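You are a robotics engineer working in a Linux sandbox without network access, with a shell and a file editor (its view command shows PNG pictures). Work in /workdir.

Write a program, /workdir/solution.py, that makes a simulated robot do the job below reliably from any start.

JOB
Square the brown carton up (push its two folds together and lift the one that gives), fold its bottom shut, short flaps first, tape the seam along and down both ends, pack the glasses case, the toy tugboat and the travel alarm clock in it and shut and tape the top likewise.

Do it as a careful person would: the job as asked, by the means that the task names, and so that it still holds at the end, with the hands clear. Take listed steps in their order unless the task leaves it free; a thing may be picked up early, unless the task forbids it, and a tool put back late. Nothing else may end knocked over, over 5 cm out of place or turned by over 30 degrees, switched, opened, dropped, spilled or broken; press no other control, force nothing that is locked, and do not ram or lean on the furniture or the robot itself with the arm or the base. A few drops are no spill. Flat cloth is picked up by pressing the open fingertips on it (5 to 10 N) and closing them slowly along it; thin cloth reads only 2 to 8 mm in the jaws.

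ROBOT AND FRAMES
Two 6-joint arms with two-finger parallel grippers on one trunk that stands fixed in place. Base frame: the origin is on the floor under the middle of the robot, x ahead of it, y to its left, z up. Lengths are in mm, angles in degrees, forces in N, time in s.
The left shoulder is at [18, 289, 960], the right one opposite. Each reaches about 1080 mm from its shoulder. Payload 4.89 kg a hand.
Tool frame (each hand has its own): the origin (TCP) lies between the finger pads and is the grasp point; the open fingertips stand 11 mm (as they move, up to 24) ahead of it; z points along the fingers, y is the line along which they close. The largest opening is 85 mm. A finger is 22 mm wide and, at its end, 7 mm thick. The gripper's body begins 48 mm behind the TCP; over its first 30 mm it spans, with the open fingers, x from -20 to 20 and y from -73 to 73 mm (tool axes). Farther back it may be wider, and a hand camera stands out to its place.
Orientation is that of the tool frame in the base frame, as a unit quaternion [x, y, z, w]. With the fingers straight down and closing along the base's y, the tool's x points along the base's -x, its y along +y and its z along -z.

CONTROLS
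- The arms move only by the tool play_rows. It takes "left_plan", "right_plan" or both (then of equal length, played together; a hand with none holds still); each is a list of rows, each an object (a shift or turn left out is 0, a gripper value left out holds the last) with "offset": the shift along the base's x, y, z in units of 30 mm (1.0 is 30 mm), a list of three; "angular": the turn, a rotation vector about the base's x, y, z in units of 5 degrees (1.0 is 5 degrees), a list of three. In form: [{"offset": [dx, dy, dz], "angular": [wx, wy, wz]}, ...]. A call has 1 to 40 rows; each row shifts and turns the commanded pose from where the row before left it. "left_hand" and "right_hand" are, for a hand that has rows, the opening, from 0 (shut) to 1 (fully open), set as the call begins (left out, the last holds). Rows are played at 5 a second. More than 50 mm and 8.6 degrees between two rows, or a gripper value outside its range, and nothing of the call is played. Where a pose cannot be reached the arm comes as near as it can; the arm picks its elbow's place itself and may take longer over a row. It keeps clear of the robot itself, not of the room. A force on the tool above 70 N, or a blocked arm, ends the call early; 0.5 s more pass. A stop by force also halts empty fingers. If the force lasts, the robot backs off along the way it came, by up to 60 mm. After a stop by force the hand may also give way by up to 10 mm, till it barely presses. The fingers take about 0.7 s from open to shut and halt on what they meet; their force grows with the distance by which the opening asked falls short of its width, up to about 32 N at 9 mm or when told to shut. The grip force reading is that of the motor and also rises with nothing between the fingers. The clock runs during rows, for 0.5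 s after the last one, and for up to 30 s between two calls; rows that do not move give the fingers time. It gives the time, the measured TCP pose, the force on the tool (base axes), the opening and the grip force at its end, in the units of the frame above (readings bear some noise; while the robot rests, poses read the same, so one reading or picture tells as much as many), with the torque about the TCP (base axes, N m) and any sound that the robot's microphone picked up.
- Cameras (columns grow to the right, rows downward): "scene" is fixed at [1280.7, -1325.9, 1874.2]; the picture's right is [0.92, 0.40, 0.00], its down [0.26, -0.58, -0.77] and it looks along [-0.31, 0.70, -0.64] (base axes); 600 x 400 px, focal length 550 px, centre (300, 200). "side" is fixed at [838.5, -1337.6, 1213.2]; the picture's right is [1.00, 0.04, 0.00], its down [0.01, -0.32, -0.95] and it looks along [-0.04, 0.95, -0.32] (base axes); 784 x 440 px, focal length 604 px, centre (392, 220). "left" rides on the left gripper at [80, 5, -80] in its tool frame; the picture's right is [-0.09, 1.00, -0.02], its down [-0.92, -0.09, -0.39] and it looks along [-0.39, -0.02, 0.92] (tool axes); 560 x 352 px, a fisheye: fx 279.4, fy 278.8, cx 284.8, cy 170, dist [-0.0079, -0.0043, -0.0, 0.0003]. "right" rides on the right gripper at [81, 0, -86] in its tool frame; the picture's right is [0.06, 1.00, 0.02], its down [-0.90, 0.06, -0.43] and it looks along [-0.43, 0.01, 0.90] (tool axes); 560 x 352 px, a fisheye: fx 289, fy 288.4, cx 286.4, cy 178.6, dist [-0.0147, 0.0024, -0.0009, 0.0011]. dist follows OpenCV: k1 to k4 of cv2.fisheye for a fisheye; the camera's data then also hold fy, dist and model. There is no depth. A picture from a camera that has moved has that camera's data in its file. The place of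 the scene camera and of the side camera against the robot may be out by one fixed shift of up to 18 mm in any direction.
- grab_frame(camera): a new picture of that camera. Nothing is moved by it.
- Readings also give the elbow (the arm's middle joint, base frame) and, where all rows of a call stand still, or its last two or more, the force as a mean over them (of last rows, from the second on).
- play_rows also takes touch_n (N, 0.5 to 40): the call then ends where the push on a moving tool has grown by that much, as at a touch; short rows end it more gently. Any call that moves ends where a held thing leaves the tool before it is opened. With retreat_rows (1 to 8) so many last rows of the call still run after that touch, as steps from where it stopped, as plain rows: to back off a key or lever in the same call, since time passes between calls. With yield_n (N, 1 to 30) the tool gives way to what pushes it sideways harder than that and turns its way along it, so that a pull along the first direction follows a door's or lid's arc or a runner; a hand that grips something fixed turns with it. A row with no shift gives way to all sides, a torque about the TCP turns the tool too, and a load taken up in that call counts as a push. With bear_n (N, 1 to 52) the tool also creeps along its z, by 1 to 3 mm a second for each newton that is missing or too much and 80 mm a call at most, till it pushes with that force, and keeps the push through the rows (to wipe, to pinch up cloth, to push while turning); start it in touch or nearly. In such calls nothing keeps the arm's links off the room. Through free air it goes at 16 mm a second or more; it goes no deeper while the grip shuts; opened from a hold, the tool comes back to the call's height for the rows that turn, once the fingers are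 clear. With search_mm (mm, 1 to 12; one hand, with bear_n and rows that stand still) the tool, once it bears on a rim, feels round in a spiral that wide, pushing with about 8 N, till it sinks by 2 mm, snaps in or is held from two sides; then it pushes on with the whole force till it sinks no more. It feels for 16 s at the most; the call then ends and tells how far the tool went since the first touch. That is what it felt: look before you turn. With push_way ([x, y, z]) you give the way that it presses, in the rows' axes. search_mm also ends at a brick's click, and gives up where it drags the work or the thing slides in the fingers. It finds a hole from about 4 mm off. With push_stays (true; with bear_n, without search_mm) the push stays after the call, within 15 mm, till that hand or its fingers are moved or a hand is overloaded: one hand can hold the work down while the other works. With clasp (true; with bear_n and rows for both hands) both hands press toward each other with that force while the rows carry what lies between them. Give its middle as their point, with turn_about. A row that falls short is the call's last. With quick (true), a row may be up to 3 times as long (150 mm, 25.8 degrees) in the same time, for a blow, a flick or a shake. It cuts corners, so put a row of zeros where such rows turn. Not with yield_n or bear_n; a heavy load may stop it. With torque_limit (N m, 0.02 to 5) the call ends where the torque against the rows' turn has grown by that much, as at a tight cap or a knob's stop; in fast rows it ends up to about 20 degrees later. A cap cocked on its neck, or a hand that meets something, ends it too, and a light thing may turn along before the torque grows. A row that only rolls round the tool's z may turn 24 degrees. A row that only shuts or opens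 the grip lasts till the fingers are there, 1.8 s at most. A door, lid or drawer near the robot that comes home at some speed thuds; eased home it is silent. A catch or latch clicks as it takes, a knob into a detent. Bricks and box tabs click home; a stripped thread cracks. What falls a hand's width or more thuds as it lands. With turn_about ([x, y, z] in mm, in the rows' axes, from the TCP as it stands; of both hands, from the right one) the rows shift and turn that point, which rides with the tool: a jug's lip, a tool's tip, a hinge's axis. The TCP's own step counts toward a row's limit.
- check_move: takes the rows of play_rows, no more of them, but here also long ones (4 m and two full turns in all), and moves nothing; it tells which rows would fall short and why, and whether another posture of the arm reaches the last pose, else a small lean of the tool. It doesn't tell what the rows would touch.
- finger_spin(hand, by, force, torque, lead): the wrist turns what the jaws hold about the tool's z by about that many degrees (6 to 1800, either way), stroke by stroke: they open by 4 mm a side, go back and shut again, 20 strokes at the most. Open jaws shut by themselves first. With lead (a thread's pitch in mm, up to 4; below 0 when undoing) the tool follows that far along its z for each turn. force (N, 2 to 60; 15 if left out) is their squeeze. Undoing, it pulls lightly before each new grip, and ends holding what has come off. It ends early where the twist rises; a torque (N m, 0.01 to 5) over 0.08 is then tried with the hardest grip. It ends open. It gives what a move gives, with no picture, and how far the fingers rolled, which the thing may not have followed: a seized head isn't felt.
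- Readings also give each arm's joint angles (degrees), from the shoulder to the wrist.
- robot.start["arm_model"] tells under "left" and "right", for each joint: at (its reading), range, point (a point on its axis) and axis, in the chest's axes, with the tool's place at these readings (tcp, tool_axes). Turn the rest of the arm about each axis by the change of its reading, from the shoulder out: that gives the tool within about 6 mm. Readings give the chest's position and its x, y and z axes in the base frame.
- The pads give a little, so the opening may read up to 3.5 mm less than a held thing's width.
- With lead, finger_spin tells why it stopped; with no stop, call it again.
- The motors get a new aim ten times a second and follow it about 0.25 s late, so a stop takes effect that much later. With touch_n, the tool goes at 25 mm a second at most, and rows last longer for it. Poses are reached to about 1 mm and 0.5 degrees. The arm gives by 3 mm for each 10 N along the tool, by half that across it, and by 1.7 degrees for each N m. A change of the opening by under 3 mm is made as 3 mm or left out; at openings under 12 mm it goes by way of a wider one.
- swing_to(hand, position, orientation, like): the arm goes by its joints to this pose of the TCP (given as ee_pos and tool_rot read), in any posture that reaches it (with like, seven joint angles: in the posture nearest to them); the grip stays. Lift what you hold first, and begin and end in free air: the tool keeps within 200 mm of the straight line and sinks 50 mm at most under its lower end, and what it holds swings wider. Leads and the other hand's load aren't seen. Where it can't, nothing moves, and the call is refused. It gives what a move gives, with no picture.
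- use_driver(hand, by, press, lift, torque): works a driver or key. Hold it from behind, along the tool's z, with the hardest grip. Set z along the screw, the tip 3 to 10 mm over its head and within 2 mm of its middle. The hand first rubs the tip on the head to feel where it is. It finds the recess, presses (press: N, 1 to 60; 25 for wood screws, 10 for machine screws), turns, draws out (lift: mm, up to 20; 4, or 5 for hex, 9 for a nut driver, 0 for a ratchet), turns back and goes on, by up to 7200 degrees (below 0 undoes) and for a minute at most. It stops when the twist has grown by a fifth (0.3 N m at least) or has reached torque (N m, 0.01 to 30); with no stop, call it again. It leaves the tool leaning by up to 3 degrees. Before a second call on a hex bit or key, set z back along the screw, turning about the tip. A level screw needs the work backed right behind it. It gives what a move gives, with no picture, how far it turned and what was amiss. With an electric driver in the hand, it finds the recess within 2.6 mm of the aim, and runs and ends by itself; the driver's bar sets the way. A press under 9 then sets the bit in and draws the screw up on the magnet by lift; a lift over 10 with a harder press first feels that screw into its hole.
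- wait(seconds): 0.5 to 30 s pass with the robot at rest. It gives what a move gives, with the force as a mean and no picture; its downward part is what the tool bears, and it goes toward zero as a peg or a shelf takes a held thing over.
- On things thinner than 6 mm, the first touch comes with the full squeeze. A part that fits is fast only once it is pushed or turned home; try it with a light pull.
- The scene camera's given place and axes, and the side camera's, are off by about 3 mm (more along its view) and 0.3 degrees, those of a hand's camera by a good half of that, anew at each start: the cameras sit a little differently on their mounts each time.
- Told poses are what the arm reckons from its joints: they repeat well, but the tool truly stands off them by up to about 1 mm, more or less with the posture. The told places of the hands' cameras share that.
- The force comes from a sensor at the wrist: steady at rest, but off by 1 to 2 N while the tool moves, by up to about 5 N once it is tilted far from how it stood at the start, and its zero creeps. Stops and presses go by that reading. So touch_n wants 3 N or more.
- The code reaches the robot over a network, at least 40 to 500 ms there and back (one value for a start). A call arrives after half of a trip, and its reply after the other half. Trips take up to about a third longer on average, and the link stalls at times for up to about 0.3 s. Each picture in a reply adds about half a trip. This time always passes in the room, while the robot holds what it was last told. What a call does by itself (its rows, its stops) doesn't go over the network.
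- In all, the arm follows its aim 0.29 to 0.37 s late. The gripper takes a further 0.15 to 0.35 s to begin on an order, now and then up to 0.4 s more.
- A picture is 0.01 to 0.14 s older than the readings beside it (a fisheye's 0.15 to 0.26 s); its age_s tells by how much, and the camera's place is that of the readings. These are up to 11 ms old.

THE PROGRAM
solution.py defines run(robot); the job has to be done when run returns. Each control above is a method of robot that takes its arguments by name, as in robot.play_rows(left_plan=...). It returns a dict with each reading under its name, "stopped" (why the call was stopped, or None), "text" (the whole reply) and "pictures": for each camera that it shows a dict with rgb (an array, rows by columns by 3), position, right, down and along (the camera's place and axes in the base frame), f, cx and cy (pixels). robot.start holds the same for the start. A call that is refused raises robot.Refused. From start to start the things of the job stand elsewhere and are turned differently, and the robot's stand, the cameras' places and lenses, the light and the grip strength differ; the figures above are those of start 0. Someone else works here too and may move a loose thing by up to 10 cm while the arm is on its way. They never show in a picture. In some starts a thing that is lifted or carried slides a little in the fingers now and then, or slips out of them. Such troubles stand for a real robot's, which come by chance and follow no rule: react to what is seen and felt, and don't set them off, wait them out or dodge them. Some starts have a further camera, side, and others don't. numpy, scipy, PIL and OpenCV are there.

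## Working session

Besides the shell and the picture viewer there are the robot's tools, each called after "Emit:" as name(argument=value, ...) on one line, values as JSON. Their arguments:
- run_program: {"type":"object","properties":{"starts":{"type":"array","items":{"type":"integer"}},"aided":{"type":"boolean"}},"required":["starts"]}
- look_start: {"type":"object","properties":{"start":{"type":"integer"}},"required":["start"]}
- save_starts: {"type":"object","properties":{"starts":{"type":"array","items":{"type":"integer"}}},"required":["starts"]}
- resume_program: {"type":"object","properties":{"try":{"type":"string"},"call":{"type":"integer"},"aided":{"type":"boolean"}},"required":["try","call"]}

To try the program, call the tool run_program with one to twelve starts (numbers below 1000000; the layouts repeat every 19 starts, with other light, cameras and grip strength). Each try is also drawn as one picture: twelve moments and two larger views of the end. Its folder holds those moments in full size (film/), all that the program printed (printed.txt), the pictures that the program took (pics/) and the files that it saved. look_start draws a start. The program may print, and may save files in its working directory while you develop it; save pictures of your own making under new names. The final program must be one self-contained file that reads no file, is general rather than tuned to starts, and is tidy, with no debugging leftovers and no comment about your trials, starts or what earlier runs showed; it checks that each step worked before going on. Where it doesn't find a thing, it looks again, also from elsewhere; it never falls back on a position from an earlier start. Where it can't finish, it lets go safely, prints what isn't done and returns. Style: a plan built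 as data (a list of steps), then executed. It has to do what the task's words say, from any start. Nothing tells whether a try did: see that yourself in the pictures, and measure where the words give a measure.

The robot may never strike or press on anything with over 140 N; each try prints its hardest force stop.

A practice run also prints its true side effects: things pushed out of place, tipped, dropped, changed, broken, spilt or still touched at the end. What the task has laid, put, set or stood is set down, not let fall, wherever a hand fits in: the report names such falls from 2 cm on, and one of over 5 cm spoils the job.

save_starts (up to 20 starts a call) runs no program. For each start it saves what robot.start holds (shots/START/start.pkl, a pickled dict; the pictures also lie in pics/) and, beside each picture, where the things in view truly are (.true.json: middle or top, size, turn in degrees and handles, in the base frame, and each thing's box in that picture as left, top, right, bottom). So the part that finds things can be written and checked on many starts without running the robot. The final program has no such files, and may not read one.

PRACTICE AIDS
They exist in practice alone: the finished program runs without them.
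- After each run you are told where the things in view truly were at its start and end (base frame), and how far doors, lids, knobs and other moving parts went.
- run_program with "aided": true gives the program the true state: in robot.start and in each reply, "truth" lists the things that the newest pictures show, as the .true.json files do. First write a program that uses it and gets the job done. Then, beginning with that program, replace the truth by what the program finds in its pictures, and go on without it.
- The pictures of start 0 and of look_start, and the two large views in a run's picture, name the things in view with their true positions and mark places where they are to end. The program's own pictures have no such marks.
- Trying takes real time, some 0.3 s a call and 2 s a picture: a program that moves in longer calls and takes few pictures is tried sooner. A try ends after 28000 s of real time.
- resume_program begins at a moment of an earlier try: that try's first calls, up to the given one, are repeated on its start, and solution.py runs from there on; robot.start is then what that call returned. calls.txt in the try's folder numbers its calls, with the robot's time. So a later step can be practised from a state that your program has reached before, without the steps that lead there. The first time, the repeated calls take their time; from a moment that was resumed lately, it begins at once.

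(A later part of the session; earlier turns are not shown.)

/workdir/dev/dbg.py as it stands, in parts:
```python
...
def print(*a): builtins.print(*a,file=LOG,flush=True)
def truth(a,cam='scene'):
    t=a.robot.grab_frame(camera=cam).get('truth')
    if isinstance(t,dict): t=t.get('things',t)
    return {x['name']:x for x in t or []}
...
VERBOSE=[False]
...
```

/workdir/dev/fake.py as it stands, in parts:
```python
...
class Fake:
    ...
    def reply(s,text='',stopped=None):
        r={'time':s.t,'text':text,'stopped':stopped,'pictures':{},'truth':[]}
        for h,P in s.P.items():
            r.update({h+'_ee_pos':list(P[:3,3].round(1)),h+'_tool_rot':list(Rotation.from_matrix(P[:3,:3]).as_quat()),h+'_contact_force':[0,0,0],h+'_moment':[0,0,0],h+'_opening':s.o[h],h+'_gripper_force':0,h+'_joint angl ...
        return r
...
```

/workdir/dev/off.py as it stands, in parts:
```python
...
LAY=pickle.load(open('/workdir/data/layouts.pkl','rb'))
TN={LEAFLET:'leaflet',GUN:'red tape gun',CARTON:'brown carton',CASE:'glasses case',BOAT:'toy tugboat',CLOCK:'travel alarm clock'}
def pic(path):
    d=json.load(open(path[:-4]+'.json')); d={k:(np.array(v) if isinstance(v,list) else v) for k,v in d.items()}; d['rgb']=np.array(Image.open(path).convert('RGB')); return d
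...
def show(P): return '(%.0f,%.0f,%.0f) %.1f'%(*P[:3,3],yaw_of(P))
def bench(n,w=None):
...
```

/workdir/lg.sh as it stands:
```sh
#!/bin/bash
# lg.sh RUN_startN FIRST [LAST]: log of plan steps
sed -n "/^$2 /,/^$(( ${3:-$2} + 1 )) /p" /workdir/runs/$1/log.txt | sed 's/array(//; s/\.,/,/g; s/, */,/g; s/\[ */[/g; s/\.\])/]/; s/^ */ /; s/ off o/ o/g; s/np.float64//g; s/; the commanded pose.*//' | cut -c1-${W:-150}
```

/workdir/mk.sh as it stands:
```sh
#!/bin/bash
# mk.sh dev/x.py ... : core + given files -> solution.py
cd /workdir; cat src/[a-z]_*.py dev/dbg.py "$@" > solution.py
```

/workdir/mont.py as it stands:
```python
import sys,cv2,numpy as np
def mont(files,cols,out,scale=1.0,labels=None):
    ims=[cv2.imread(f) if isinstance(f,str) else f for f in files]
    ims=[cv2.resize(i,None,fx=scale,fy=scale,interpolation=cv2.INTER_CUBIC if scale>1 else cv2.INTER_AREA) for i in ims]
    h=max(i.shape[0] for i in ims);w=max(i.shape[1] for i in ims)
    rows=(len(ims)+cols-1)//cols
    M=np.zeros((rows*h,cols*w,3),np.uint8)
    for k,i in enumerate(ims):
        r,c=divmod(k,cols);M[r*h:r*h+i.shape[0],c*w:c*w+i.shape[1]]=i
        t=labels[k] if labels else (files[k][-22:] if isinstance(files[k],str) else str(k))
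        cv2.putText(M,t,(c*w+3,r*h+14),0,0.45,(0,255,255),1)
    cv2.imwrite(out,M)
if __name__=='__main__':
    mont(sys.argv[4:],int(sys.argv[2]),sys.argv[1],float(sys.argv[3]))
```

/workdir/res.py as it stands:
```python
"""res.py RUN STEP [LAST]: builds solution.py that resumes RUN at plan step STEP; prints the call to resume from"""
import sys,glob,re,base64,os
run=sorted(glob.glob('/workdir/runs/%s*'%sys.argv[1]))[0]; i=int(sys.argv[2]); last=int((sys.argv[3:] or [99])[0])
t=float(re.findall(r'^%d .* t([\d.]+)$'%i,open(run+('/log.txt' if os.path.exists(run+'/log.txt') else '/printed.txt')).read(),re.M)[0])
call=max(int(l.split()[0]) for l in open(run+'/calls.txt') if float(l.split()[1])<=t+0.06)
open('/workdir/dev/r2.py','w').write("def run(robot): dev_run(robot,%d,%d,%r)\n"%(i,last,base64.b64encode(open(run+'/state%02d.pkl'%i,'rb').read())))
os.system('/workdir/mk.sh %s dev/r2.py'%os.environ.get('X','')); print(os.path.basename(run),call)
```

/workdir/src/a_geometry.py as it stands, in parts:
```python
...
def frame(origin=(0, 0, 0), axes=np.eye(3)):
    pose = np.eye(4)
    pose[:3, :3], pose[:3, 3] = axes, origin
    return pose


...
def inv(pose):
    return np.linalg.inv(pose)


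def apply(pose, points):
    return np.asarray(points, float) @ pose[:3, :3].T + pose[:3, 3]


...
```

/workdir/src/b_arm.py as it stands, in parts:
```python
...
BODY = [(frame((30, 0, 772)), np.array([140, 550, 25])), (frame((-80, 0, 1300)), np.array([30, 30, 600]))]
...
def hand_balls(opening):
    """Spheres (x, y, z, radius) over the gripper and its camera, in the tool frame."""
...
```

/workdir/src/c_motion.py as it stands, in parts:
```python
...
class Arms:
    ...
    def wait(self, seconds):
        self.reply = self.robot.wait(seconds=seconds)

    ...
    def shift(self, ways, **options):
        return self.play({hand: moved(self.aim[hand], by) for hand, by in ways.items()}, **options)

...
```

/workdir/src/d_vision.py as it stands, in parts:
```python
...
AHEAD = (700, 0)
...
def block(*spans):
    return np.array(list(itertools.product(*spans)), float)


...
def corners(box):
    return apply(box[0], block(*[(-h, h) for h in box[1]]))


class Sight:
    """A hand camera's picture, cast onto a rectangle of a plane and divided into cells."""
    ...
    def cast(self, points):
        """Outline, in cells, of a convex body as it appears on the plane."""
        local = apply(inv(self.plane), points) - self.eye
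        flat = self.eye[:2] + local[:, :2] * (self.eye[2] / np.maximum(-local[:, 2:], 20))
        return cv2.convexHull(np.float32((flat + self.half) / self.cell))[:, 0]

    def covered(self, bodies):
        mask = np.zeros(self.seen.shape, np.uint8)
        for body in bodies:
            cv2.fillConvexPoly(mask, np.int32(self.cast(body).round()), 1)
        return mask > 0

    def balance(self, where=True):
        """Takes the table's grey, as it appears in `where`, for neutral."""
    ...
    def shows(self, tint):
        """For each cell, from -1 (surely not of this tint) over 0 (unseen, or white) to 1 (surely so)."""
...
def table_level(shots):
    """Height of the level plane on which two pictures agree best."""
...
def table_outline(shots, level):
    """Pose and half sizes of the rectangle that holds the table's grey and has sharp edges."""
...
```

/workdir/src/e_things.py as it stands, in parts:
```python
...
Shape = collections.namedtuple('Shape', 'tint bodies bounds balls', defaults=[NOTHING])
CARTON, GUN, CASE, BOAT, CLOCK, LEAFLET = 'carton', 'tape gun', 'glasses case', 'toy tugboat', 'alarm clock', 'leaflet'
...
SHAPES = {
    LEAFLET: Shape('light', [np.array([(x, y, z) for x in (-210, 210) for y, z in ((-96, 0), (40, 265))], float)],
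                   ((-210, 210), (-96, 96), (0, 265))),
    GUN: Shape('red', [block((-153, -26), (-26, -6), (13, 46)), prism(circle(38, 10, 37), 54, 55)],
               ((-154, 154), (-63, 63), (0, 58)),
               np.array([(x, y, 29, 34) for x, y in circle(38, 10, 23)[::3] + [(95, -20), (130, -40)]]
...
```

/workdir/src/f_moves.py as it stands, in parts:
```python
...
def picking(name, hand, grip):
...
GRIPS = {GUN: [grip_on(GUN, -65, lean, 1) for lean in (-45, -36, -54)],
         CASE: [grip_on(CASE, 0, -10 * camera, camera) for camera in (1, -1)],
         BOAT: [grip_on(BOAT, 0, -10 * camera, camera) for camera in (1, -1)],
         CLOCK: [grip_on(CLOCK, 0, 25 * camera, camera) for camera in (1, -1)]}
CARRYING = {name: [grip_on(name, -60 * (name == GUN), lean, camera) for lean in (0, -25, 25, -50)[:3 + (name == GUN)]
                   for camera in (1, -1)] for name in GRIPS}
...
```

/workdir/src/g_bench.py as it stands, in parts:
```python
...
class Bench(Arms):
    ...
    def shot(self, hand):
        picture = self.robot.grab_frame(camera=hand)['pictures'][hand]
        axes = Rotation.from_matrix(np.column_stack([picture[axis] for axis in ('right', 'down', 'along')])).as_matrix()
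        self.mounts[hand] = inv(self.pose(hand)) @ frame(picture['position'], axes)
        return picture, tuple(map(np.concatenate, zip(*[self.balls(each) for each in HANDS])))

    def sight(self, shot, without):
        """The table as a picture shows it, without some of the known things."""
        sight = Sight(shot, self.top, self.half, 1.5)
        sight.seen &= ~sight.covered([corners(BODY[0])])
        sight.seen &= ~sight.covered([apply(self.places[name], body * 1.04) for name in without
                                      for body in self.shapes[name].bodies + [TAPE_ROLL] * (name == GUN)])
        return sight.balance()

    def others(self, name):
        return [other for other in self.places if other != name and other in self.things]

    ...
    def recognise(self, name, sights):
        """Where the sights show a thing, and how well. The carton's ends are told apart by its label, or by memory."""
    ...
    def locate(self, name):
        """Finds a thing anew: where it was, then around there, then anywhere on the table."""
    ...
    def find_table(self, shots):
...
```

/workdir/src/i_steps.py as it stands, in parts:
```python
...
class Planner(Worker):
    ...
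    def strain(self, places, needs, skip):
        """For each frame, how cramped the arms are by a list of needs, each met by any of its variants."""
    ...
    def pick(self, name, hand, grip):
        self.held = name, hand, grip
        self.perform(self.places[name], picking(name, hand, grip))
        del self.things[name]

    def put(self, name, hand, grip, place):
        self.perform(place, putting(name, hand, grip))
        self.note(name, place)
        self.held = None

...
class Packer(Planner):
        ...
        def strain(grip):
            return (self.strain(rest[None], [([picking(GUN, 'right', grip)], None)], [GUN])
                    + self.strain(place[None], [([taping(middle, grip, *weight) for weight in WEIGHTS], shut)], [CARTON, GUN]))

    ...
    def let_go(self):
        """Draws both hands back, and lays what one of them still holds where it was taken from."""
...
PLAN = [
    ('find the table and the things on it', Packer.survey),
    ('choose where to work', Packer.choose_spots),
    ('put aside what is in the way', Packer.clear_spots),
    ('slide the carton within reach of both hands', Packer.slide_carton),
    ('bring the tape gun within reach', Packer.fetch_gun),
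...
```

```bash
cd /workdir && awk '$2>15 && $2<60' runs/044_start1/calls.txt | tr '\n' ';' | sed 's/ s play_rows//g'; echo; ./lg.sh 044_start2 9 | grep -v "verify tape"; W=220 ./lg.sh 044_start2 14 | sed 's/^.* box \(.*\); tugboat/ tug/'
```

```text
9 21.3;10 24.5;11 26.3;12 28.1;13 30.0;14 31.8;15 33.6;16 35.5;17 37.3;18 39.1;19 41.0;20 42.8;21 44.6;22 46.5;23 48.3;24 50.2;25 52.0;26 53.9;27 55.7;28 57.6;29 59.4;
 9 tape the bottom t472.1
 locate tape gun ([1070,-554,716],24.9) 0.96
 take l F[-1.5,-0.7,-0.9] o85 g0 | r F[-0.6,-0.1,1.0] o22 g31  t503
 glide r F[-0.2,-0.2,-3.6] o22  t505
 verify carton -0.19
 feel l F[0.1,0.6,14.9] off[0.0,0.0,-7.6] o88  t528
 roll r F[5.6,1.4,0.4] off[-4.0,-0.0,0.0] o22  t555
 glide r F[0.1,-0.0,0.3] o22  t561
 roll r F[1.8,0.5,8.0] off[-4.0,-0.0,-6.3] o22  t580
 TROUBLE the tape was not heard to rip
 lbf=90.0 lw=89.6 bbf=90.3 fbf=90.3 bw=90.5 rbf=90.0 ltf=-0.0 btf=0.4 ftf=1.6 rw=89.6 box [550.0,-57.0,883.0] -44.0 case [696.0,153.0,732.0] -60.0; tu
 land r F[0.9,0.0,-1.0] o22  t609
 glide r F[0.0,-0.2,1.0] o44  t614
 locate carton ([546,-60,716],-44.3) 0.57
 locate tape gun ([914,-661,716],-154.9) 0.69
 locate tape gun ([1070,-553,716],24.8) 0.94
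 locate tape gun ([913,-661,716],-154.9) 0.69
 locate tape gun ([1070,-552,716],25.0) 0.94
 locate tape gun ([1071,-552,716],25.2) 0.95
 take l F[0.8,-0.2,-0.7] o85 g0 | r F[-0.1,-0.7,1.6] o22 g31  t673
 glide r F[0.5,-0.4,-3.5] o22  t675
 verify carton 0.01
 feel l F[0.6,0.5,14.7] off[0.0,0.0,-5.5] o88  t692
 roll r F[4.9,-0.3,-0.8] off[-4.9,-0.0,0.0] o22 ['rip'] t718
 glide r F[0.0,-0.0,0.2] o22 ['rip'] t724
 roll r F[1.6,-0.7,8.0] off[-4.9,-0.0,0.3] o22 ['rip'] t735
 glide l F[-0.9,-0.5,-0.9] o85 ['rip'] t739
 feel l F[-2.4,0.4,14.6] off[0.0,0.0,-3.2] o69 ['rip'] t756
 roll r F[0.7,-0.5,8.0] off[-4.9,-0.0,-4.7] o22 ['rip'] t778
 glide r F[0.7,-0.6,0.9] o22 ['rip'] t786
 roll r F[-4.8,-0.6,1.3] off[-4.6,-0.0,-4.7] o22 ['rip'] t797
 glide r F[-6.8,-0.6,3.0] o22 ['snap'] t801
 glide r F[0.2,-0.4,0.9] o22 ['snap'] t803
 glide l F[-0.7,0.5,-0.8] o68 ['snap'] t806
 land r F[0.9,0.2,1.6] o22  t830
 glide r F[0.6,-0.2,3.6] o44  t834
 locate carton ([548,-59,716],-44.0) 0.8
 [22 20 16 12  7  5  9 14 21 25]
 [77 75 75 75 74 74 76 75 75 77 77 75]
 [21 19 18 15 16 16 18 19 20 22]
 [70 73 71 70 71 71 69 69 67 68 70 70]
 lbf=90.0 lw=87.4 fbf=90.2 bbf=90.3 rbf=90.0 bw=92.6 ltf=-0.0 ftf=0.7 rw=87.4 btf=0.5 rtf=0.0 box [546.0,-55.0,883.0] -44.0
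 10 lay the carton on its side t850.1
 14 pack the alarm clock t1084.5
 locate alarm clock ([777,23,716],-91.1) 1.0
 verify alarm clock -0.51
 verify alarm clock -0.08
 take l F[0.9,0.9,-0.2] o56 g31 | r F[-2.3,-0.6,0.3] o85 g0  t1100
 TROUBLE stopped in row 5 (left hand): the held thing left the tool
 tug [564.0,-25.0,745.0] -43.0; clock [777.0,27.0,743.0] 1.0; leaflet
 locate carton ([552,-61,716],-45.5) 0.76
 locate alarm clock ([777,26,716],-90.6) 1.0
 verify alarm clock -0.45
 verify alarm clock 0.03
 take l F[-0.1,0.2,0.7] o56 g31 | r F[-2.7,-1.0,-1.3] o85 g0  t1130
 TROUBLE stopped in row 6 (left hand): the held thing left the tool
 tug [564.0,-25.0,745.0] -43.0; clock [807.0,9.0,731.0] 40.0; leaflet
 locate carton ([552,-61,716],-45.2) 0.74
 locate alarm clock ([811,2,716],131.2) 0.7
 locate alarm clock ([805,11,716],131.4) 0.49
 locate alarm clock ([803,13,716],135.9) 0.62
 verify alarm clock -0.45
 verify alarm clock 0.52
 TROUBLE the alarm clock has moved
 tug [564.0,-25.0,745.0] -43.0; clock [807.0,9.0,731.0] 40.0; leaflet
```

```bash
cd /workdir && for n in 5 9; do W=110 ./lg.sh 044_start$n 9 | grep -v "verify\|feel l\|glide l\|bf=" | grep -v "glide.*\(rip\|snap\)"; done
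```

```text
 9 tape the bottom t590.5
 locate tape gun ([1018,-491,719],30.4) 0.99
 take l F[1.1,-0.2,1.4] o85 g0 | r F[-0.1,-0.2,0.3] o22 g33  t623
 glide r F[-0.4,-0.3,-4.7] o22  t625
 roll r F[4.9,-0.7,-0.6] off[0.1,0.0,0.0] o22 ['rip'] t679
 roll r F[0.4,-0.5,8.2] off[0.1,0.0,-0.8] o22 ['rip'] t704
 roll r F[0.4,-0.2,7.8] off[0.1,0.0,-3.8] o22 ['rip'] t740
 roll r F[-6.2,-0.4,1.7] off[-0.9,0.0,-3.8] o22 ['rip'] t758
 land r F[0.0,0.1,2.1] o22  t791
 glide r F[-0.3,-0.2,3.6] o45  t796
 locate carton ([549,-81,719],-44.9) 0.87
 [52 53 54 54 53 51 47 44 40 33]
 [77 77 76 74 73 73 74 74 75 74 74 73]
 [5  5  6  5  6  9 12 16 20 24]
 [79 79 80 80 81 79 79 80 79 79 79 78]
 TROUBLE the tape does not cover the seam and both ends
 locate carton ([549,-81,719],-45.2) 0.87
 locate tape gun ([1021,-492,719],31.4) 1.0
 take l F[0.4,1.6,0.5] o85 g0 | r F[-0.6,-0.2,0.5] o22 g33  t858
 glide r F[-0.3,0.0,-4.2] o22  t860
 roll r F[5.0,-0.4,-0.9] off[-5.7,0.0,0.0] o22 ['rip'] t903
 roll r F[0.6,-0.3,8.5] off[-5.7,0.0,0.2] o22 ['rip'] t922
 roll r F[0.4,-0.6,7.8] off[-5.7,0.0,-0.3] o22 ['rip'] t975
 roll r F[-5.9,-0.3,1.3] off[-2.0,0.0,-0.3] o22 ['rip'] t997
 land r F[-0.3,-0.6,2.1] o22  t1031
 glide r F[-0.5,-0.5,3.9] o45  t1036
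 locate carton ([550,-81,719],-44.6) 0.86
 [53 54 53 55 56 53 47 45 37 33]
 [77 78 76 76 75 75 75 74 74 75 74 75]
 [6  6  7  7 10 11 15 19 21 25]
 [79 80 83 82 79 79 80 79 79 78 78 79]
 TROUBLE the tape does not cover the seam and both ends
 locate carton ([551,-81,719],-44.6) 0.88
 locate tape gun ([1025,-491,719],31.9) 1.0
 take l F[-0.3,2.0,0.6] o85 g0 | r F[-0.1,-0.4,0.6] o22 g33  t1099
 glide r F[-0.2,-0.2,-4.2] o22  t1101
 roll r F[5.6,-0.4,0.0] off[-5.6,-0.0,0.0] o22  t1146
 glide r F[-0.2,-0.1,0.3] o22  t1152
 roll r F[0.5,0.3,8.2] off[-5.6,-0.0,0.8] o22  t1164
 TROUBLE the tape was not heard to rip
 9 tape the bottom t635.9
 locate tape gun ([1052,-359,711],30.0) 0.97
 take l F[0.3,0.0,-0.1] o85 g0 | r F[0.2,-0.1,-0.1] o22 g28  t667
 glide r F[0.3,0.2,-4.5] o22  t670
 roll r F[6.1,-0.1,-0.4] off[-8.4,-0.0,0.0] o22  t722
 glide r F[1.0,-0.6,1.7] o22  t728
 roll r F[2.3,0.4,8.7] off[-8.4,-0.0,-1.5] o22  t745
 TROUBLE the tape was not heard to rip
 land r F[-1.3,0.1,1.6] o22  t777
 glide r F[0.2,1.0,3.0] o45  t782
 locate carton ([567,-49,711],-42.7) 0.35
 locate carton ([575,-37,711],-42.9) 0.51
 locate carton ([569,-47,711],-43.5) 0.3
 locate carton ([575,-36,711],-43.1) 0.52
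 locate carton ([569,-48,711],-43.1) 0.32
 locate carton ([576,-37,711],-43.1) 0.52
 TROUBLE the carton is not to be seen as it should be
 locate carton ([569,-47,711],-42.9) 0.33
 locate carton ([576,-37,711],-43.2) 0.51
 locate carton ([569,-48,711],-42.8) 0.35
 locate carton ([575,-37,711],-42.8) 0.5
 locate carton ([569,-47,711],-42.6) 0.27
 locate carton ([576,-37,711],-42.7) 0.52
 TROUBLE the carton is not to be seen as it should be
```

```bash
cd /workdir && ls runs/044_start9/film runs/044_start2/film | tr '\n' ' '; for n in 2 9 5; do ls runs/044_start$n/pics | grep scene | tr '\n' ' '; echo; done; awk '$2>575 && $2<585' runs/044_start2/calls.txt | tail -3;  awk '$2>740 && $2<750' runs/044_start9/calls.txt | tail -4
```

```text
runs/044_start2/film: 00_0s.png 01_83s.png 02_129s.png 03_220s.png 04_354s.png 05_500s.png 06_644s.png 07_850s.png 08_954s.png 09_1085s.png 10_1132s.png 11_1168s.png  runs/044_start9/film: 00_0s.png 01_68s.png 02_98s.png 03_153s.png 04_227s.png 05_323s.png 06_499s.png 07_629s.png 08_746s.png 09_876s.png 10_936s.png 11_977s.png 000_scene.json 000_scene.png 144_scene.json 144_scene.png 166_scene.json 166_scene.png 176_scene.json 176_scene.png 201_scene.json 201_scene.png 252_scene.json 252_scene.png 253_scene.json 253_scene.png 371_scene.json 371_scene.png 391_scene.json 391_scene.png 410_scene.json 410_scene.png 434_scene.json 434_scene.png 457_scene.json 457_scene.png 467_scene.json 467_scene.png 468_scene.json 468_scene.png 482_scene.json 482_scene.png 483_scene.json 483_scene.png 500_scene.json 500_scene.png 501_scene.json 501_scene.png 
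000_scene.json 000_scene.png 034_scene.json 034_scene.png 035_scene.json 035_scene.png 195_scene.json 195_scene.png 215_scene.json 215_scene.png 225_scene.json 225_scene.png 263_scene.json 263_scene.png 308_scene.json 308_scene.png 309_scene.json 309_scene.png 365_scene.json 365_scene.png 366_scene.json 366_scene.png 404_scene.json 404_scene.png 405_scene.json 405_scene.png 
000_scene.json 000_scene.png 074_scene.json 074_scene.png 075_scene.json 075_scene.png 179_scene.json 179_scene.png 201_scene.json 201_scene.png 211_scene.json 211_scene.png 235_scene.json 235_scene.png 326_scene.json 326_scene.png 327_scene.json 327_scene.png 424_scene.json 424_scene.png 425_scene.json 425_scene.png 467_scene.json 467_scene.png 468_scene.json 468_scene.png 
218 581.7 s play_rows
219 583.1 s play_rows
220 584.8 s play_rows
267 745.3 s grab_frame
268 745.5 s grab_frame
269 747.4 s play_rows
270 749.1 s play_rows
```

```bash
cd /workdir && python3 - <<'E'
from PIL import Image
import json
ims=[]
for p in ('2/pics/252','9/pics/308','5/pics/467'):
    f='runs/044_start%s_scene'%p
    ims.append(Image.open(f+'.png').crop((140,40,380,260)).resize((480,440),Image.LANCZOS))
W=Image.new('RGB',(1440,440))
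for i,m in enumerate(ims): W.paste(m,(480*i,0))
W.save('/tmp/a.png')
E
for n in 2 9 5; do grep -A1 "heard to rip" runs/044_start$n/log.txt | grep -o "box [^c]*\|gun [^;]*" | tr '\n' ' '; echo; done; ls runs/044_start2/pics | sed -n 1,8p
```

```text
box [550.0, -57.0, 883.0] -44.0  gun [589.0, -52.0, 1049.0] 2.0 
box [572.0, -38.0, 877.0] -43.0  gun [595.0, -51.0, 1047.0] -42.0 
box [551.0, -78.0, 886.0] -45.0  gun [571.0, -97.0, 1056.0] -26.0 
000_left.json
000_left.png
000_right.json
000_right.png
000_scene.json
000_scene.png
000_side.json
000_side.png
```

View /tmp/a.png

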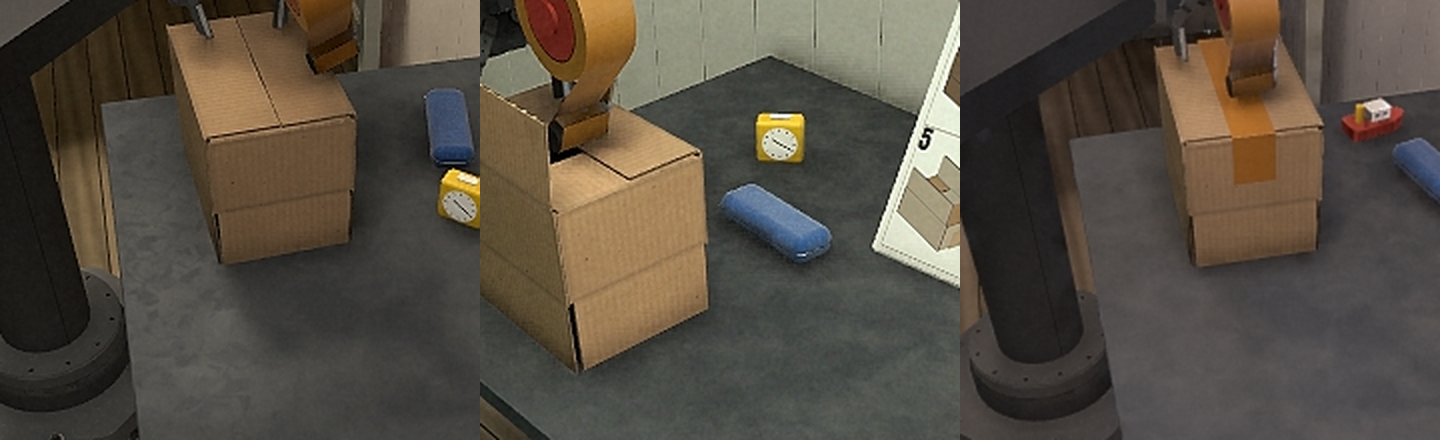

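```bash
cd /workdir && W=120 ./lg.sh 044_start9 8;  ./lg.sh 044_start9 6 7 | grep "locate\|box" | sed 's/.*box/box/'; W=120 ./lg.sh 044_start9 4| grep -v verify; W=120 ./lg.sh 044_start3 4 | grep -v "bf=\|carton"; grep -A1 "TROUBLE" runs/044_start3/log.txt | grep -o "gun [^;]*"
```

```text
 8 fold the long bottom flaps t528.7
 glide r F[-0.0,0.7,5.1] o85  t545
 glide l F[-0.0,-0.4,-0.2] o51  t555
 glide l F[-1.1,-2.0,8.0] o51  t563
 dwell l F[-1.3,-1.9,7.5] o51 | r F[-0.3,1.7,2.0] o85  t568
 glide l F[-0.2,-0.2,-0.1] o51  t571
 glide l F[-0.2,-0.4,-0.2] o51  t574
 glide r F[0.2,0.2,-0.5] o85  t576
 glide r F[0.2,-0.0,-0.0] o51  t581
 glide r F[-0.2,0.3,0.9] o51  t589
 dwell l F[-0.1,-0.4,-0.2] o51 | r F[-0.2,0.3,1.0] o51  t595
 glide r F[0.3,0.3,0.1] o51  t598
 locate carton ([573,-36,711],-42.6) 0.48
 locate carton ([571,-37,711],-43.1) 0.44
 locate carton ([575,-41,711],-43.1) 0.48
 locate carton ([577,-36,711],-42.8) 0.57
 box [573.0,-38.0,877.0] -43.0
 9 tape the bottom t635.9
 locate carton ([577,-31,711],-39.9) 0.82
box [580.0,-35.0,877.0] -41.0
box [577.0,-32.0,877.0] -41.0
 4 bring the tape gun within reach t254.9
 locate tape gun ([1152,-385,711],93.2) 0.99
 feel r F[-1.9,2.4,17.7] off[0.0,0.0,-5.1] o0  t292
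 glide r F[0.6,-5.4,18.3] o0  t297
 glide r F[0.3,0.2,-0.4] o0  t299
 locate tape gun ([1037,-387,711],92.7) 0.99
 feel r F[-1.5,4.2,18.5] off[0.0,0.0,-16.2] o0  t328
 glide r F[-3.1,-4.9,20.7] o0  t333
 glide r F[-0.2,-0.5,-0.9] o0  t335
 locate tape gun ([967,-324,711],74.7) 0.98
 locate tape gun ([967,-324,711],74.6) 0.98
 park tape gun right [1051. -359.  711.] 30 0.34
 take l F[0.6,0.1,1.0] o78 g0 | r F[0.0,0.1,0.6] o22 g28  t356
 glide r F[0.2,-0.5,-4.1] o22  t358
 land r F[0.0,-0.0,2.9] o22  t371
 glide r F[0.2,-0.3,4.7] o45  t376
 locate tape gun ([1049,-358,711],30.2) 0.99
 5 square the carton up t380.1
 4 bring the tape gun within reach t304.1
 locate tape gun ([1138,-709,712],111.1) 1.0
 verify tape gun -0.77
 feel r F[1.6,2.6,18.0] off[0.0,0.0,-4.4] o0  t332
 glide r F[-4.1,-4.5,17.8] o0  t337
 glide r F[0.3,0.1,-0.2] o0  t339
 locate tape gun ([1023,-672,712],111.1) 0.98
 verify tape gun -0.83
 feel r F[1.5,2.5,18.4] off[0.0,0.0,-3.1] o0  t376
 glide r F[-2.9,-5.0,18.6] o0  t381
 glide r F[0.4,-0.4,0.3] o0  t383
 locate tape gun ([901,-639,712],112.2) 0.98
 park tape gun right [967. -544.  712.] -90 0.97
 verify tape gun -0.51
 verify tape gun 0.45
 TROUBLE the tape gun has moved
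 box [568.0,-149.0,791.0] -59.0 case [874.0,39.0,729.0] 60.0; tugboat [751.0,93.0,735.0] 60.0; clock [952.0,-52.0,740.0]
 locate tape gun ([842,-590,712],-40.2) 0.55
 locate tape gun ([901,-638,712],112.2) 0.94
 locate tape gun ([841,-591,712],-36.7) 0.59
 locate tape gun ([901,-638,712],112.2) 0.97
 locate tape gun ([842,-589,712],-40.1) 0.55
 locate tape gun ([901,-637,712],112.2) 0.99
 park tape gun right [967. -544.  712.] -90 0.97
 verify tape gun -0.67
 verify tape gun 0.39
 TROUBLE the tape gun has moved
 box [568.0,-149.0,791.0] -59.0 case [874.0,39.0,729.0] 60.0; tugboat [751.0,93.0,735.0] 60.0; clock [952.0,-52.0,740.0]
 locate tape gun ([841,-591,712],-38.4) 0.58
 locate tape gun ([900,-638,712],112.3) 0.94
 locate tape gun ([842,-590,712],-40.3) 0.56
 locate tape gun ([901,-638,712],112.3) 0.94
 locate tape gun ([842,-589,712],-41.5) 0.56
 locate tape gun ([901,-638,712],112.2) 0.95
 TROUBLE the tape gun is not to be seen as it should be
gun has moved
gun [900.0, -637.0, 742.0] 112.0
gun has moved
gun [900.0, -637.0, 742.0] 112.0
gun is not to be seen as it should be
gun [900.0, -637.0, 742.0] 112.0
```

```bash
cd /workdir && ls runs/044_start3/pics/*.png | tail -14 | xargs -n1 basename | tr '\n' ' '; ls runs/044_start4/pics/*.png | head -12 | xargs -n1 basename | tr '\n' ' '; ls runs/044_start2/pics/*.png | tail -22 | xargs -n1 basename | tr '\n' ' '
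```

```text
189_right.png 193_right.png 195_right.png 196_scene.png 197_scene.png 202_right.png 204_right.png 207_right.png 209_right.png 211_right.png 213_right.png 215_right.png 216_scene.png 217_scene.png 000_left.png 000_right.png 000_scene.png 000_side.png 004_left.png 005_right.png 008_left.png 009_right.png 025_scene.png 026_scene.png 028_right.png 032_left.png 448_left.png 456_left.png 457_scene.png 459_left.png 462_left.png 464_left.png 467_scene.png 468_scene.png 472_left.png 474_left.png 477_left.png 479_left.png 482_scene.png 483_scene.png 487_left.png 489_left.png 491_left.png 493_left.png 497_right.png 499_right.png 500_scene.png 501_scene.png 
```

```bash
cd /workdir && python3 mont.py /tmp/a.png 3 0.9 runs/044_start3/pics/{195_right,204_right,207_right}.png runs/044_start4/pics/{004_left,008_left}.png runs/044_start2/pics/464_left.png
```

```text
(no output)
```

View /tmp/a.png

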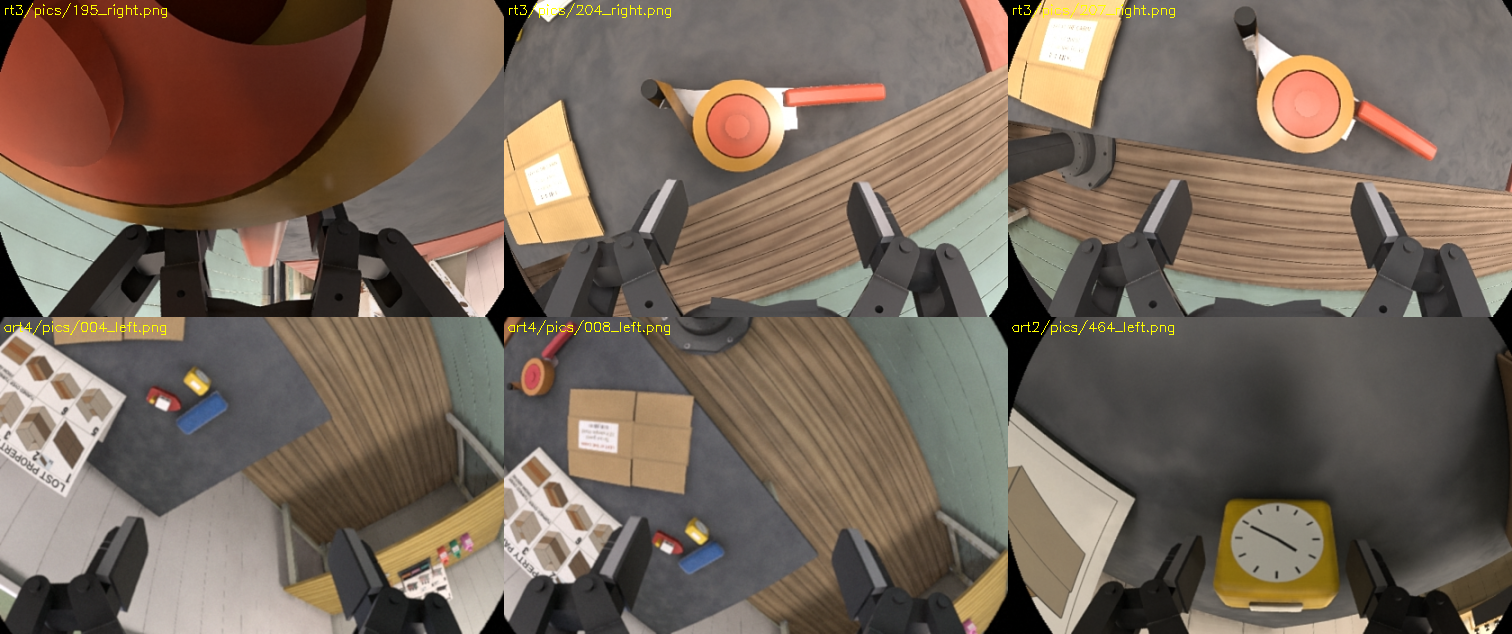

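```bash
cd /workdir && cat >> dev/off.py <<'E'
def load(run,step):
    w=Packer.__new__(Packer); d=pickle.load(open('/workdir/runs/%s/state%02d.pkl'%(run,step),'rb')); d['shapes']={k:(SHAPES[k] if v is None else Shape(*v)) for k,v in d['shapes'].items()}; w.__dict__.update(d); return w
def shot_of(run,num,opening=85):
    p=glob.glob('/workdir/runs/%s/pics/%03d_*.png'%(run,num))[0]; P=pic(p); hand='left' if 'left' in p else 'right'
    s=pic('/workdir/runs/%s/pics/000_%s.png'%(run,hand))
    def cam(P): return frame(P['position'],Rotation.from_matrix(np.column_stack([P[a] for a in('right','down','along')])).as_matrix())
    sts=sorted(glob.glob('/workdir/runs/%s/state*.pkl'%run))
    m=pickle.load(open(sts[-1],'rb'))['mounts'].get(hand)
    if m is None: m=frame((80,2,-83),np.array([[0,1,0],[-.91,0,-.41],[-.41,0,.91]]).T)
    T=cam(P)@inv(m); hb=hand_balls(opening); return P,(apply(T,hb[:,:3]),hb[:,3])
def paint(s,tint,bodies=()):
    v=s.shows(tint); im=np.uint8(np.clip(np.exp(s.colour)*70,0,255))*s.seen[...,None]; m=np.uint8(127+127*v)[...,None].repeat(3,-1)
    for b in bodies:
        for a in (im,m): cv2.polylines(a,[np.int32(s.cast(b).round())],True,(0,255,0))
    return im,m
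E
cat > /tmp/t.py <<'E'
exec(open('/workdir/dev/off.py').read())
w=load('044_start3',4); s=w.sight(shot_of('044_start3',204),w.others(GUN)); P,q=w.recognise(GUN,[s]); print(show(P),q)
s2=w.sight(shot_of('044_start3',207),w.others(GUN)); P2,q=w.recognise(GUN,[s2]); print(show(P2),q)
A=[paint(s,'red',[apply(P,b) for b in SHAPES[GUN].bodies])[1],paint(s2,'red',[apply(P2,b) for b in SHAPES[GUN].bodies])[1]]
shots=[shot_of('044_start4',k) for k in (4,5,8,9)]
print(table_level(shots[2:])); top,half=table_outline(shots,716); print(show(top),half,show(LAY[4]['table'][0]),LAY[4]['table'][1])
for sh in shots:
    S=Sight(sh,frame((*AHEAD,716)),(1000,1000),5); S.seen &= ~S.covered([corners(BODY[0])]); S.balance(np.linalg.norm(S.points[..., :2] - AHEAD, axis=-1) < 250)
    A+=[paint(S,'grey',[apply(top,block((-half[0],half[0]),(-half[1],half[1]),[0]))])[1]]
Image.fromarray(np.hstack([cv2.resize(a,(int(a.shape[1]*230/a.shape[0]),230)) for a in A])).save('/tmp/a.png')
E
python3 /tmp/t.py
```

```text
(841,-590,712) -39.7 0.5639949590170824
(900,-638,712) 112.3 0.9431372549019608
731.0
(669,-182,716) 42.0 [605. 350.] (666,-182,716) 42.0 [602.5 347.5]
```

View /tmp/a.png

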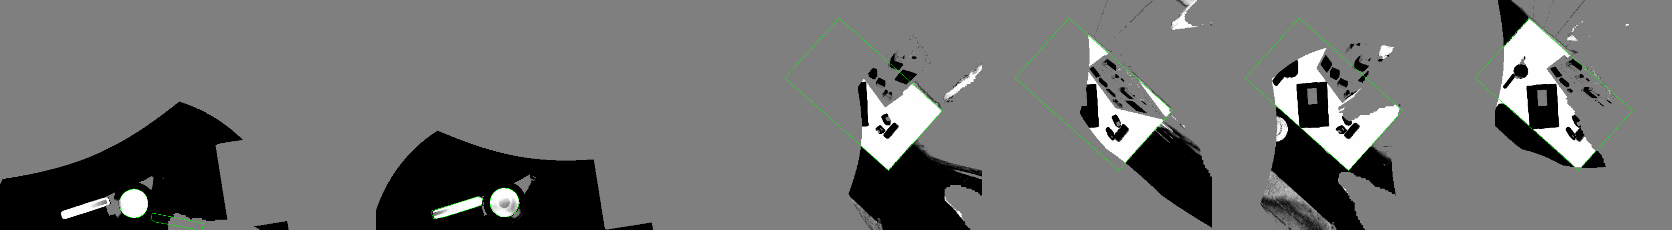

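```bash
cd /workdir && cat > /tmp/t.py <<'E'
exec(open('/workdir/dev/off.py').read())
shots=[shot_of('044_start4',k) for k in (4,5,8,9)]
w=Packer.__new__(Packer); w.table=716; w.places={}; w.things={}; w.shapes=dict(SHAPES); print(w.find_table(shots)); print({k:show(v) for k,v in w.places.items()}); print({k:show(v) for k,v in bench(4).places.items()})
S=[w.sight(s,[LEAFLET,GUN,CARTON]) for s in shots]; P,q=w.recognise(CASE,S); print(show(P),q)
A=[np.vstack(paint(s,'blue',[apply(P,b) for b in SHAPES[CASE].bodies])) for s in S]
Image.fromarray(np.hstack([cv2.resize(a,(int(a.shape[1]*400/a.shape[0]),400)) for a in A])).save('/tmp/a.png')
E
python3 /tmp/t.py;  ./lg.sh 044_start4 0 | cut -c1-80; head -24 runs/044_start4/calls.txt | tr '\n' ';' | sed 's/ s play_rows//g'
```

```text
['glasses case']
{'leaflet': '(810,-297,716) -127.5', 'tape gun': '(359,-361,716) -51.5', 'carton': '(576,-82,716) -93.4', 'toy tugboat': '(860,43,716) 65.2', 'alarm clock': '(804,131,716) 133.3'}
{'leaflet': '(807,-292,716) -126.0', 'tape gun': '(358,-361,716) -52.0', 'carton': '(572,-81,716) -94.0', 'glasses case': '(895,138,716) -50.0', 'toy tugboat': '(861,45,716) 64.0', 'alarm clock': '(800,132,716) -43.0'}
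(899,137,716) 130.3 0.3298662704309064
 0 find the table and the things on it t1.1
 TROUBLE not found: glasses case
 box [535.0,-3.0,794.0] -94.0 case [895.0,138.0,732.0] -50.0; tugboat [861.0,45.
 locate carton ([572,-81,715],-94.4) 0.99
 TROUBLE not found: glasses case
 box [535.0,-3.0,794.0] -94.0 case [895.0,138.0,732.0] -50.0; tugboat [861.0,45.
 locate carton ([573,-83,715],-94.3) 0.99
 TROUBLE not found: glasses case
 box [535.0,-3.0,794.0] -94.0 case [895.0,138.0,732.0] -50.0; tugboat [861.0,45.
1 1.1 s wait;2 2.6;3 4.9;4 5.0 s grab_frame;5 5.1 s grab_frame;6 7.2;7 7.3 s grab_frame;8 7.5 s grab_frame;9 17.1;10 20.9;11 22.4;12 23.9;13 25.4;14 26.9;15 28.3;16 29.8;17 31.3;18 32.8;19 36.9;20 41.7 s grab_frame;21 41.9 s grab_frame;22 46.3;23 46.4 s grab_frame;24 48.0;
```

View /tmp/a.png

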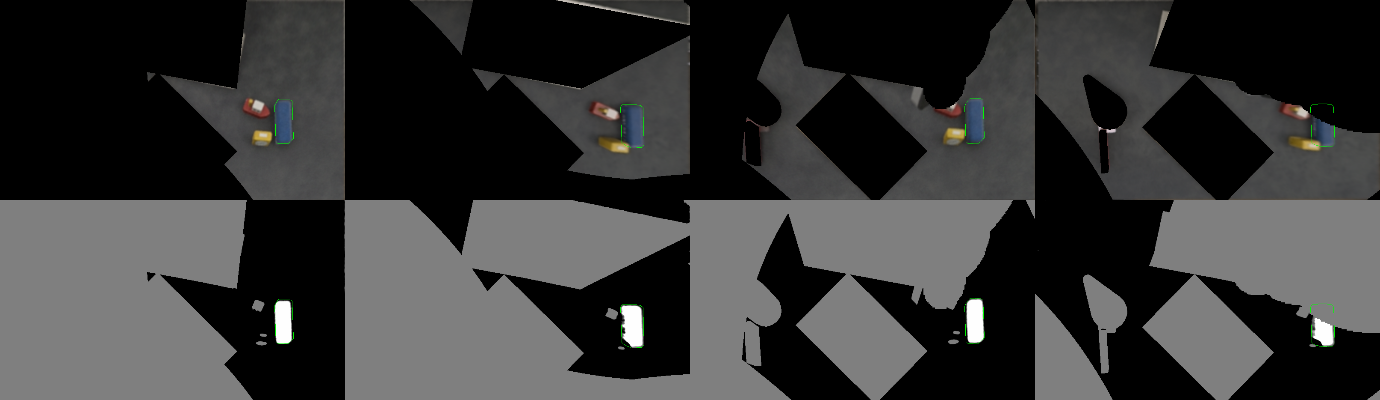

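```bash
cd /workdir
cat > dev/x.py <<'E'
def test(w):
    VERBOSE[0]=False
    TN={CLOCK:'travel alarm clock',GUN:'red tape gun'}
    def tr(h,n):
        t=truth(w,h).get(TN[n]) or truth(w).get(TN[n]); return t and (t['centre'],t['yaw'],t['tilt'])
    for name,hand,N in ((GUN,'right',6),(CLOCK,'left',8)):
        for k in range(N):
            try:
                P=w.locate(name)
                grip=min(GRIPS[name] if k%2==0 or name==GUN else CARRYING[name][:2],key=lambda g:w.strain(P[None],[([picking(name,hand,g)],None)],[name]))
                w.pick(name,hand,grip); out=[tr(hand,name),w.reply[hand+'_moment']]
                w.wait(6); out+=[tr(hand,name)]
                for d in (80*Z,-100*X,100*X,-80*Z): w.shift({hand:d})
                out+=[tr(hand,name),w.reply[hand+'_moment']]
                print(name,k,out); w.put(name,hand,grip,P)
            except Trouble as e:
                print(name,k,'T',e,w.sounds,tr(hand,name)); w.let_go()
PLAN[14]=('x',test)
E
X=dev/x.py python3 res.py 044_start2 14 14
```

```text
044_start2 409
```

Emit:
resume_program(try="044_start2", call=409, aided=true)

```text
start 2: the program ran to its end; ended at 1671 s after 281 calls; force stops 0; side effects: none; picture: runs/045_start2/film.png
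truly, at the start (base frame, mm): brown carton middle [727.0, -274.0, 718.0], turned -43.0 degrees; glasses case middle [604.0, 59.0, 732.0], turned -69.0 degrees; brown carton inside top [699.0, -305.0, 795.0], turned -43.0 degrees; toy tugboat middle [489.0, -136.0, 738.0], turned -24.0 degrees; travel alarm clock middle [775.0, -44.0, 743.0], turned -7.0 degrees; brown carton left top flap middle [757.0, -190.0, 725.0], turned to 0.0 degrees (shut 90.0, open 0.0); brown carton left bottom flap middle [645.0, -311.0, 725.0], turned to 0.0 degrees (shut 90.0, open 0.0); brown carton front bottom flap middle [669.0, -338.0, 718.0], turned to 0.0 degrees (shut 90.0, open 0.0); brown carton left wall middle [701.0, -251.0, 725.0], turned to 2.0 degrees (shut 90.0, open 0.0); brown carton front top flap middle [786.0, -211.0, 718.0], turned to 0.0 degrees (shut 90.0, open 0.0); brown carton back bottom flap middle [779.0, -440.0, 727.0], turned to 0.0 degrees (shut 90.0, open 0.0); brown carton right bottom flap middle [807.0, -461.0, 721.0], turned to -0.0 degrees (shut 90.0, open 0.0)
truly, at the end (base frame, mm): brown carton middle [604.0, -3.0, 766.0], turned -45.0 degrees; glasses case middle [509.0, -73.0, 740.0], turned 133.0 degrees; brown carton inside top [550.0, -57.0, 724.0], turned -45.0 degrees; toy tugboat middle [564.0, -25.0, 745.0], turned -43.0 degrees; travel alarm clock middle [770.0, -10.0, 731.0], turned 13.0 degrees
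truly, parts that move: brown carton left top flap turns from 90 (shut) to 0 (open) degrees: 0 at the start, 0 to 0 on the way, -0 at the end; brown carton left bottom flap turns from 90 (shut) to 0 (open) degrees: 0 at the start, 0 to 123.1 on the way, 89.9 at the end; brown carton front bottom flap turns from 90 (shut) to 0 (open) degrees: 0 at the start, -1.8 to 90.3 on the way, 90.2 at the end; brown carton left wall turns from 90 (shut) to 0 (open) degrees: 2 at the start, 2 to 135 on the way, 87.5 at the end; brown carton front top flap turns from 90 (shut) to 0 (open) degrees: 0 at the start, 0 to 3.8 on the way, 0.8 at the end; brown carton back bottom flap turns from 90 (shut) to 0 (open) degrees: 0 at the start, 0 to 90.3 on the way, 90.2 at the end; brown carton right bottom flap turns from 90 (shut) to 0 (open) degrees: -0 at the start, -0.1 to 122.1 on the way, 89.9 at the end; brown carton back top flap turns from 90 (shut) to 0 (open) degrees: 0 at the start, -0.9 to 0.9 on the way, 0.5 at the end
```

```bash
cd /workdir && W=200 ./lg.sh 045_start2 14 | grep -v "verify\|locate" | sed 's/\.0\([],)]\)/\1/g'
```

```text
 14 x t1085.7
 tape gun 0 [([1073,-540,819],25,1),[-0.15,0.66,0.25],([1073,-540,819],25,1),([1073,-541,820],25,1),[-0.16,0.55,0.19]]
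 tape gun 1 [([1071,-536,819],26,0),[-0.09,0.6,0.28],([1071,-536,820],26,1),([1071,-537,819],26,0),[-0.24,0.63,0.17]]
 tape gun 2 [([1069,-532,820],27,1),[-0.19,0.65,0.21],([1069,-532,820],27,1),([1069,-532,820],27,1),[-0.19,0.56,0.19]]
 tape gun 3 [([1067,-529,820],27,0),[-0.16,0.5,0.18],([1067,-528,820],27,0),([1067,-529,820],27,0),[-0.14,0.57,0.25]]
 tape gun 4 [([1066,-524,820],28,1),[-0.19,0.55,0.23],([1066,-524,819],28,1),([1066,-524,819],28,1),[-0.15,0.61,0.3]]
 tape gun 5 T stopped in row 4 (right hand): the held thing left the tool
 alarm clock 0 T stopped in row 5 (left hand): the held thing left the tool
 alarm clock 1 T stopped in row 6 (left hand): the held thing left the tool
 alarm clock 2 T the alarm clock has moved [] ([772,-9,731],11,90)
 alarm clock 3 T something is in the way of the left hand [] ([771,-9,731],11,90)
 alarm clock 4 T the alarm clock has moved [] ([771,-9,731],11,90)
 alarm clock 5 T the alarm clock has moved [] ([771,-9,731],11,90)
 alarm clock 6 T the alarm clock has moved [] ([770,-10,731],12,90)
 alarm clock 7 T something is in the way of the left hand [] ([770,-10,731],13,90)
 box [550,-57,724] -45.0
```

```bash
cd /workdir && grep " T stopped" runs/045_start2/log.txt | sed 's/stopped in.*measured one//'; grep -B3 "alarm clock [01] T" runs/045_start2/log.txt | grep locate; ./lg.sh 044_start2 2 4 | grep "park\|take\|land"; for n in 1 3 5 9; do ./lg.sh 044_start$n 2 4 | grep "park\|take" | sed 's/F\[[^]]*\]//g; s/\[.*//' | tr '\n' ' '; echo; done
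```

```text
tape gun 5 T  [] ([1038.0, -594.0, 745.0], 58.0, 0)
alarm clock 0 T  [] ([776.0, 39.0, 743.0], 0.0, 0)
alarm clock 1 T  [] ([773.0, -9.0, 731.0], 10.0, 90)
  locate alarm clock (array([776.,  22., 716.]), -90.8) 1.0
  locate alarm clock (array([776.,  38., 716.]), -88.5) 1.0
 park glasses case left [696. 152. 716.] -60 0.33
 take l F[0.1,-0.7,0.5] o52 g30 | r F[-0.6,0.7,-0.9] o85 g0  t86
 land l F[-1.2,-0.6,3.0] o52  t98
 park toy tugboat left [845. 167. 716.] -30 0.67
 take l F[-0.5,1.3,1.2] o42 g30 | r F[-0.2,0.9,-0.3] o85 g0  t122
 land l F[-0.5,0.8,1.9] o42  t135
 park alarm clock left [775.  21. 716.] -90 0.38
 take l F[0.7,0.1,1.9] o56 g31 | r F[-1.0,0.2,-1.0] o85 g0  t165
 land l F[-0.5,0.9,0.8] o56  t177
 park glasses case left   take l  o52 g35 | r  o85 g0  t173  park toy tugboat left   take l  o42 g35 | r  o85 g0  t212  park alarm clock right   take l  o85 g0 | r  o56 g34  t261 
 park glasses case right   take l  o85 g0 | r  o52 g26  t79  park toy tugboat left   take l  o42 g25 | r  o85 g0  t122  park alarm clock left   park alarm clock right   take l  o78 g0 | r  o56 g26  t200  park tape gun right   park tape gun right  
 park glasses case left   take l  o52 g33 | r  o0 g26  t86  park toy tugboat left   take l  o42 g33 | r  o0 g27  t121  park alarm clock left   park alarm clock left   take l  o56 g33 | r  o85 g0  t208  park tape gun right   take l  o85 g0 | r  o22 g33  t346 
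 park toy tugboat left   park toy tugboat right   take l  o64 g0 | r  o42 g28  t116  park alarm clock left   take l  o56 g27 | r  o64 g0  t161  park tape gun right   take l  o78 g0 | r  o22 g28  t356 
```

```bash
cd /workdir
cat > /tmp/t.py <<'E'
exec(open('/workdir/dev/off.py').read())
import os
A=[]
for run,step,k in (('044_start2',9,4),('044_start5',9,6),('044_start2',12,8),('044_start2',7,2)):
    w=load(run,step); N=[os.path.basename(p) for p in sorted(glob.glob('/workdir/runs/%s/pics/*.png'%run))]
    sc=[i for i,n in enumerate(N) if 'scene' in n]; num=int(N[sc[k]-1][:3])
    if step==12: num=int(N[sc[k+1]-1][:3])
    s=w.sight(shot_of(run,num),w.others(CARTON)); P,q=w.recognise(CARTON,[s]); print(num,show(P),q)
    B=[apply(P,b) for b in w.shapes[CARTON].bodies]; c=s.cast(B[0]).mean(0).astype(int)
    A.append(np.vstack([np.pad(a,((200,200),(200,200),(0,0)))[c[1]+40:c[1]+360,c[0]+10:c[0]+390] for a in paint(s,'brown',B)]))
Image.fromarray(np.hstack(A)).save('/tmp/a.png')
E
python3 /tmp/t.py
```

```text
200 (548,-55,716) -45.1 0.6192214111922141
234 (547,-74,719) -45.1 0.551452784503632
409 (551,-57,716) -45.1 0.7554878048780488
165 (553,-57,716) -45.2 0.7981064498764344
```

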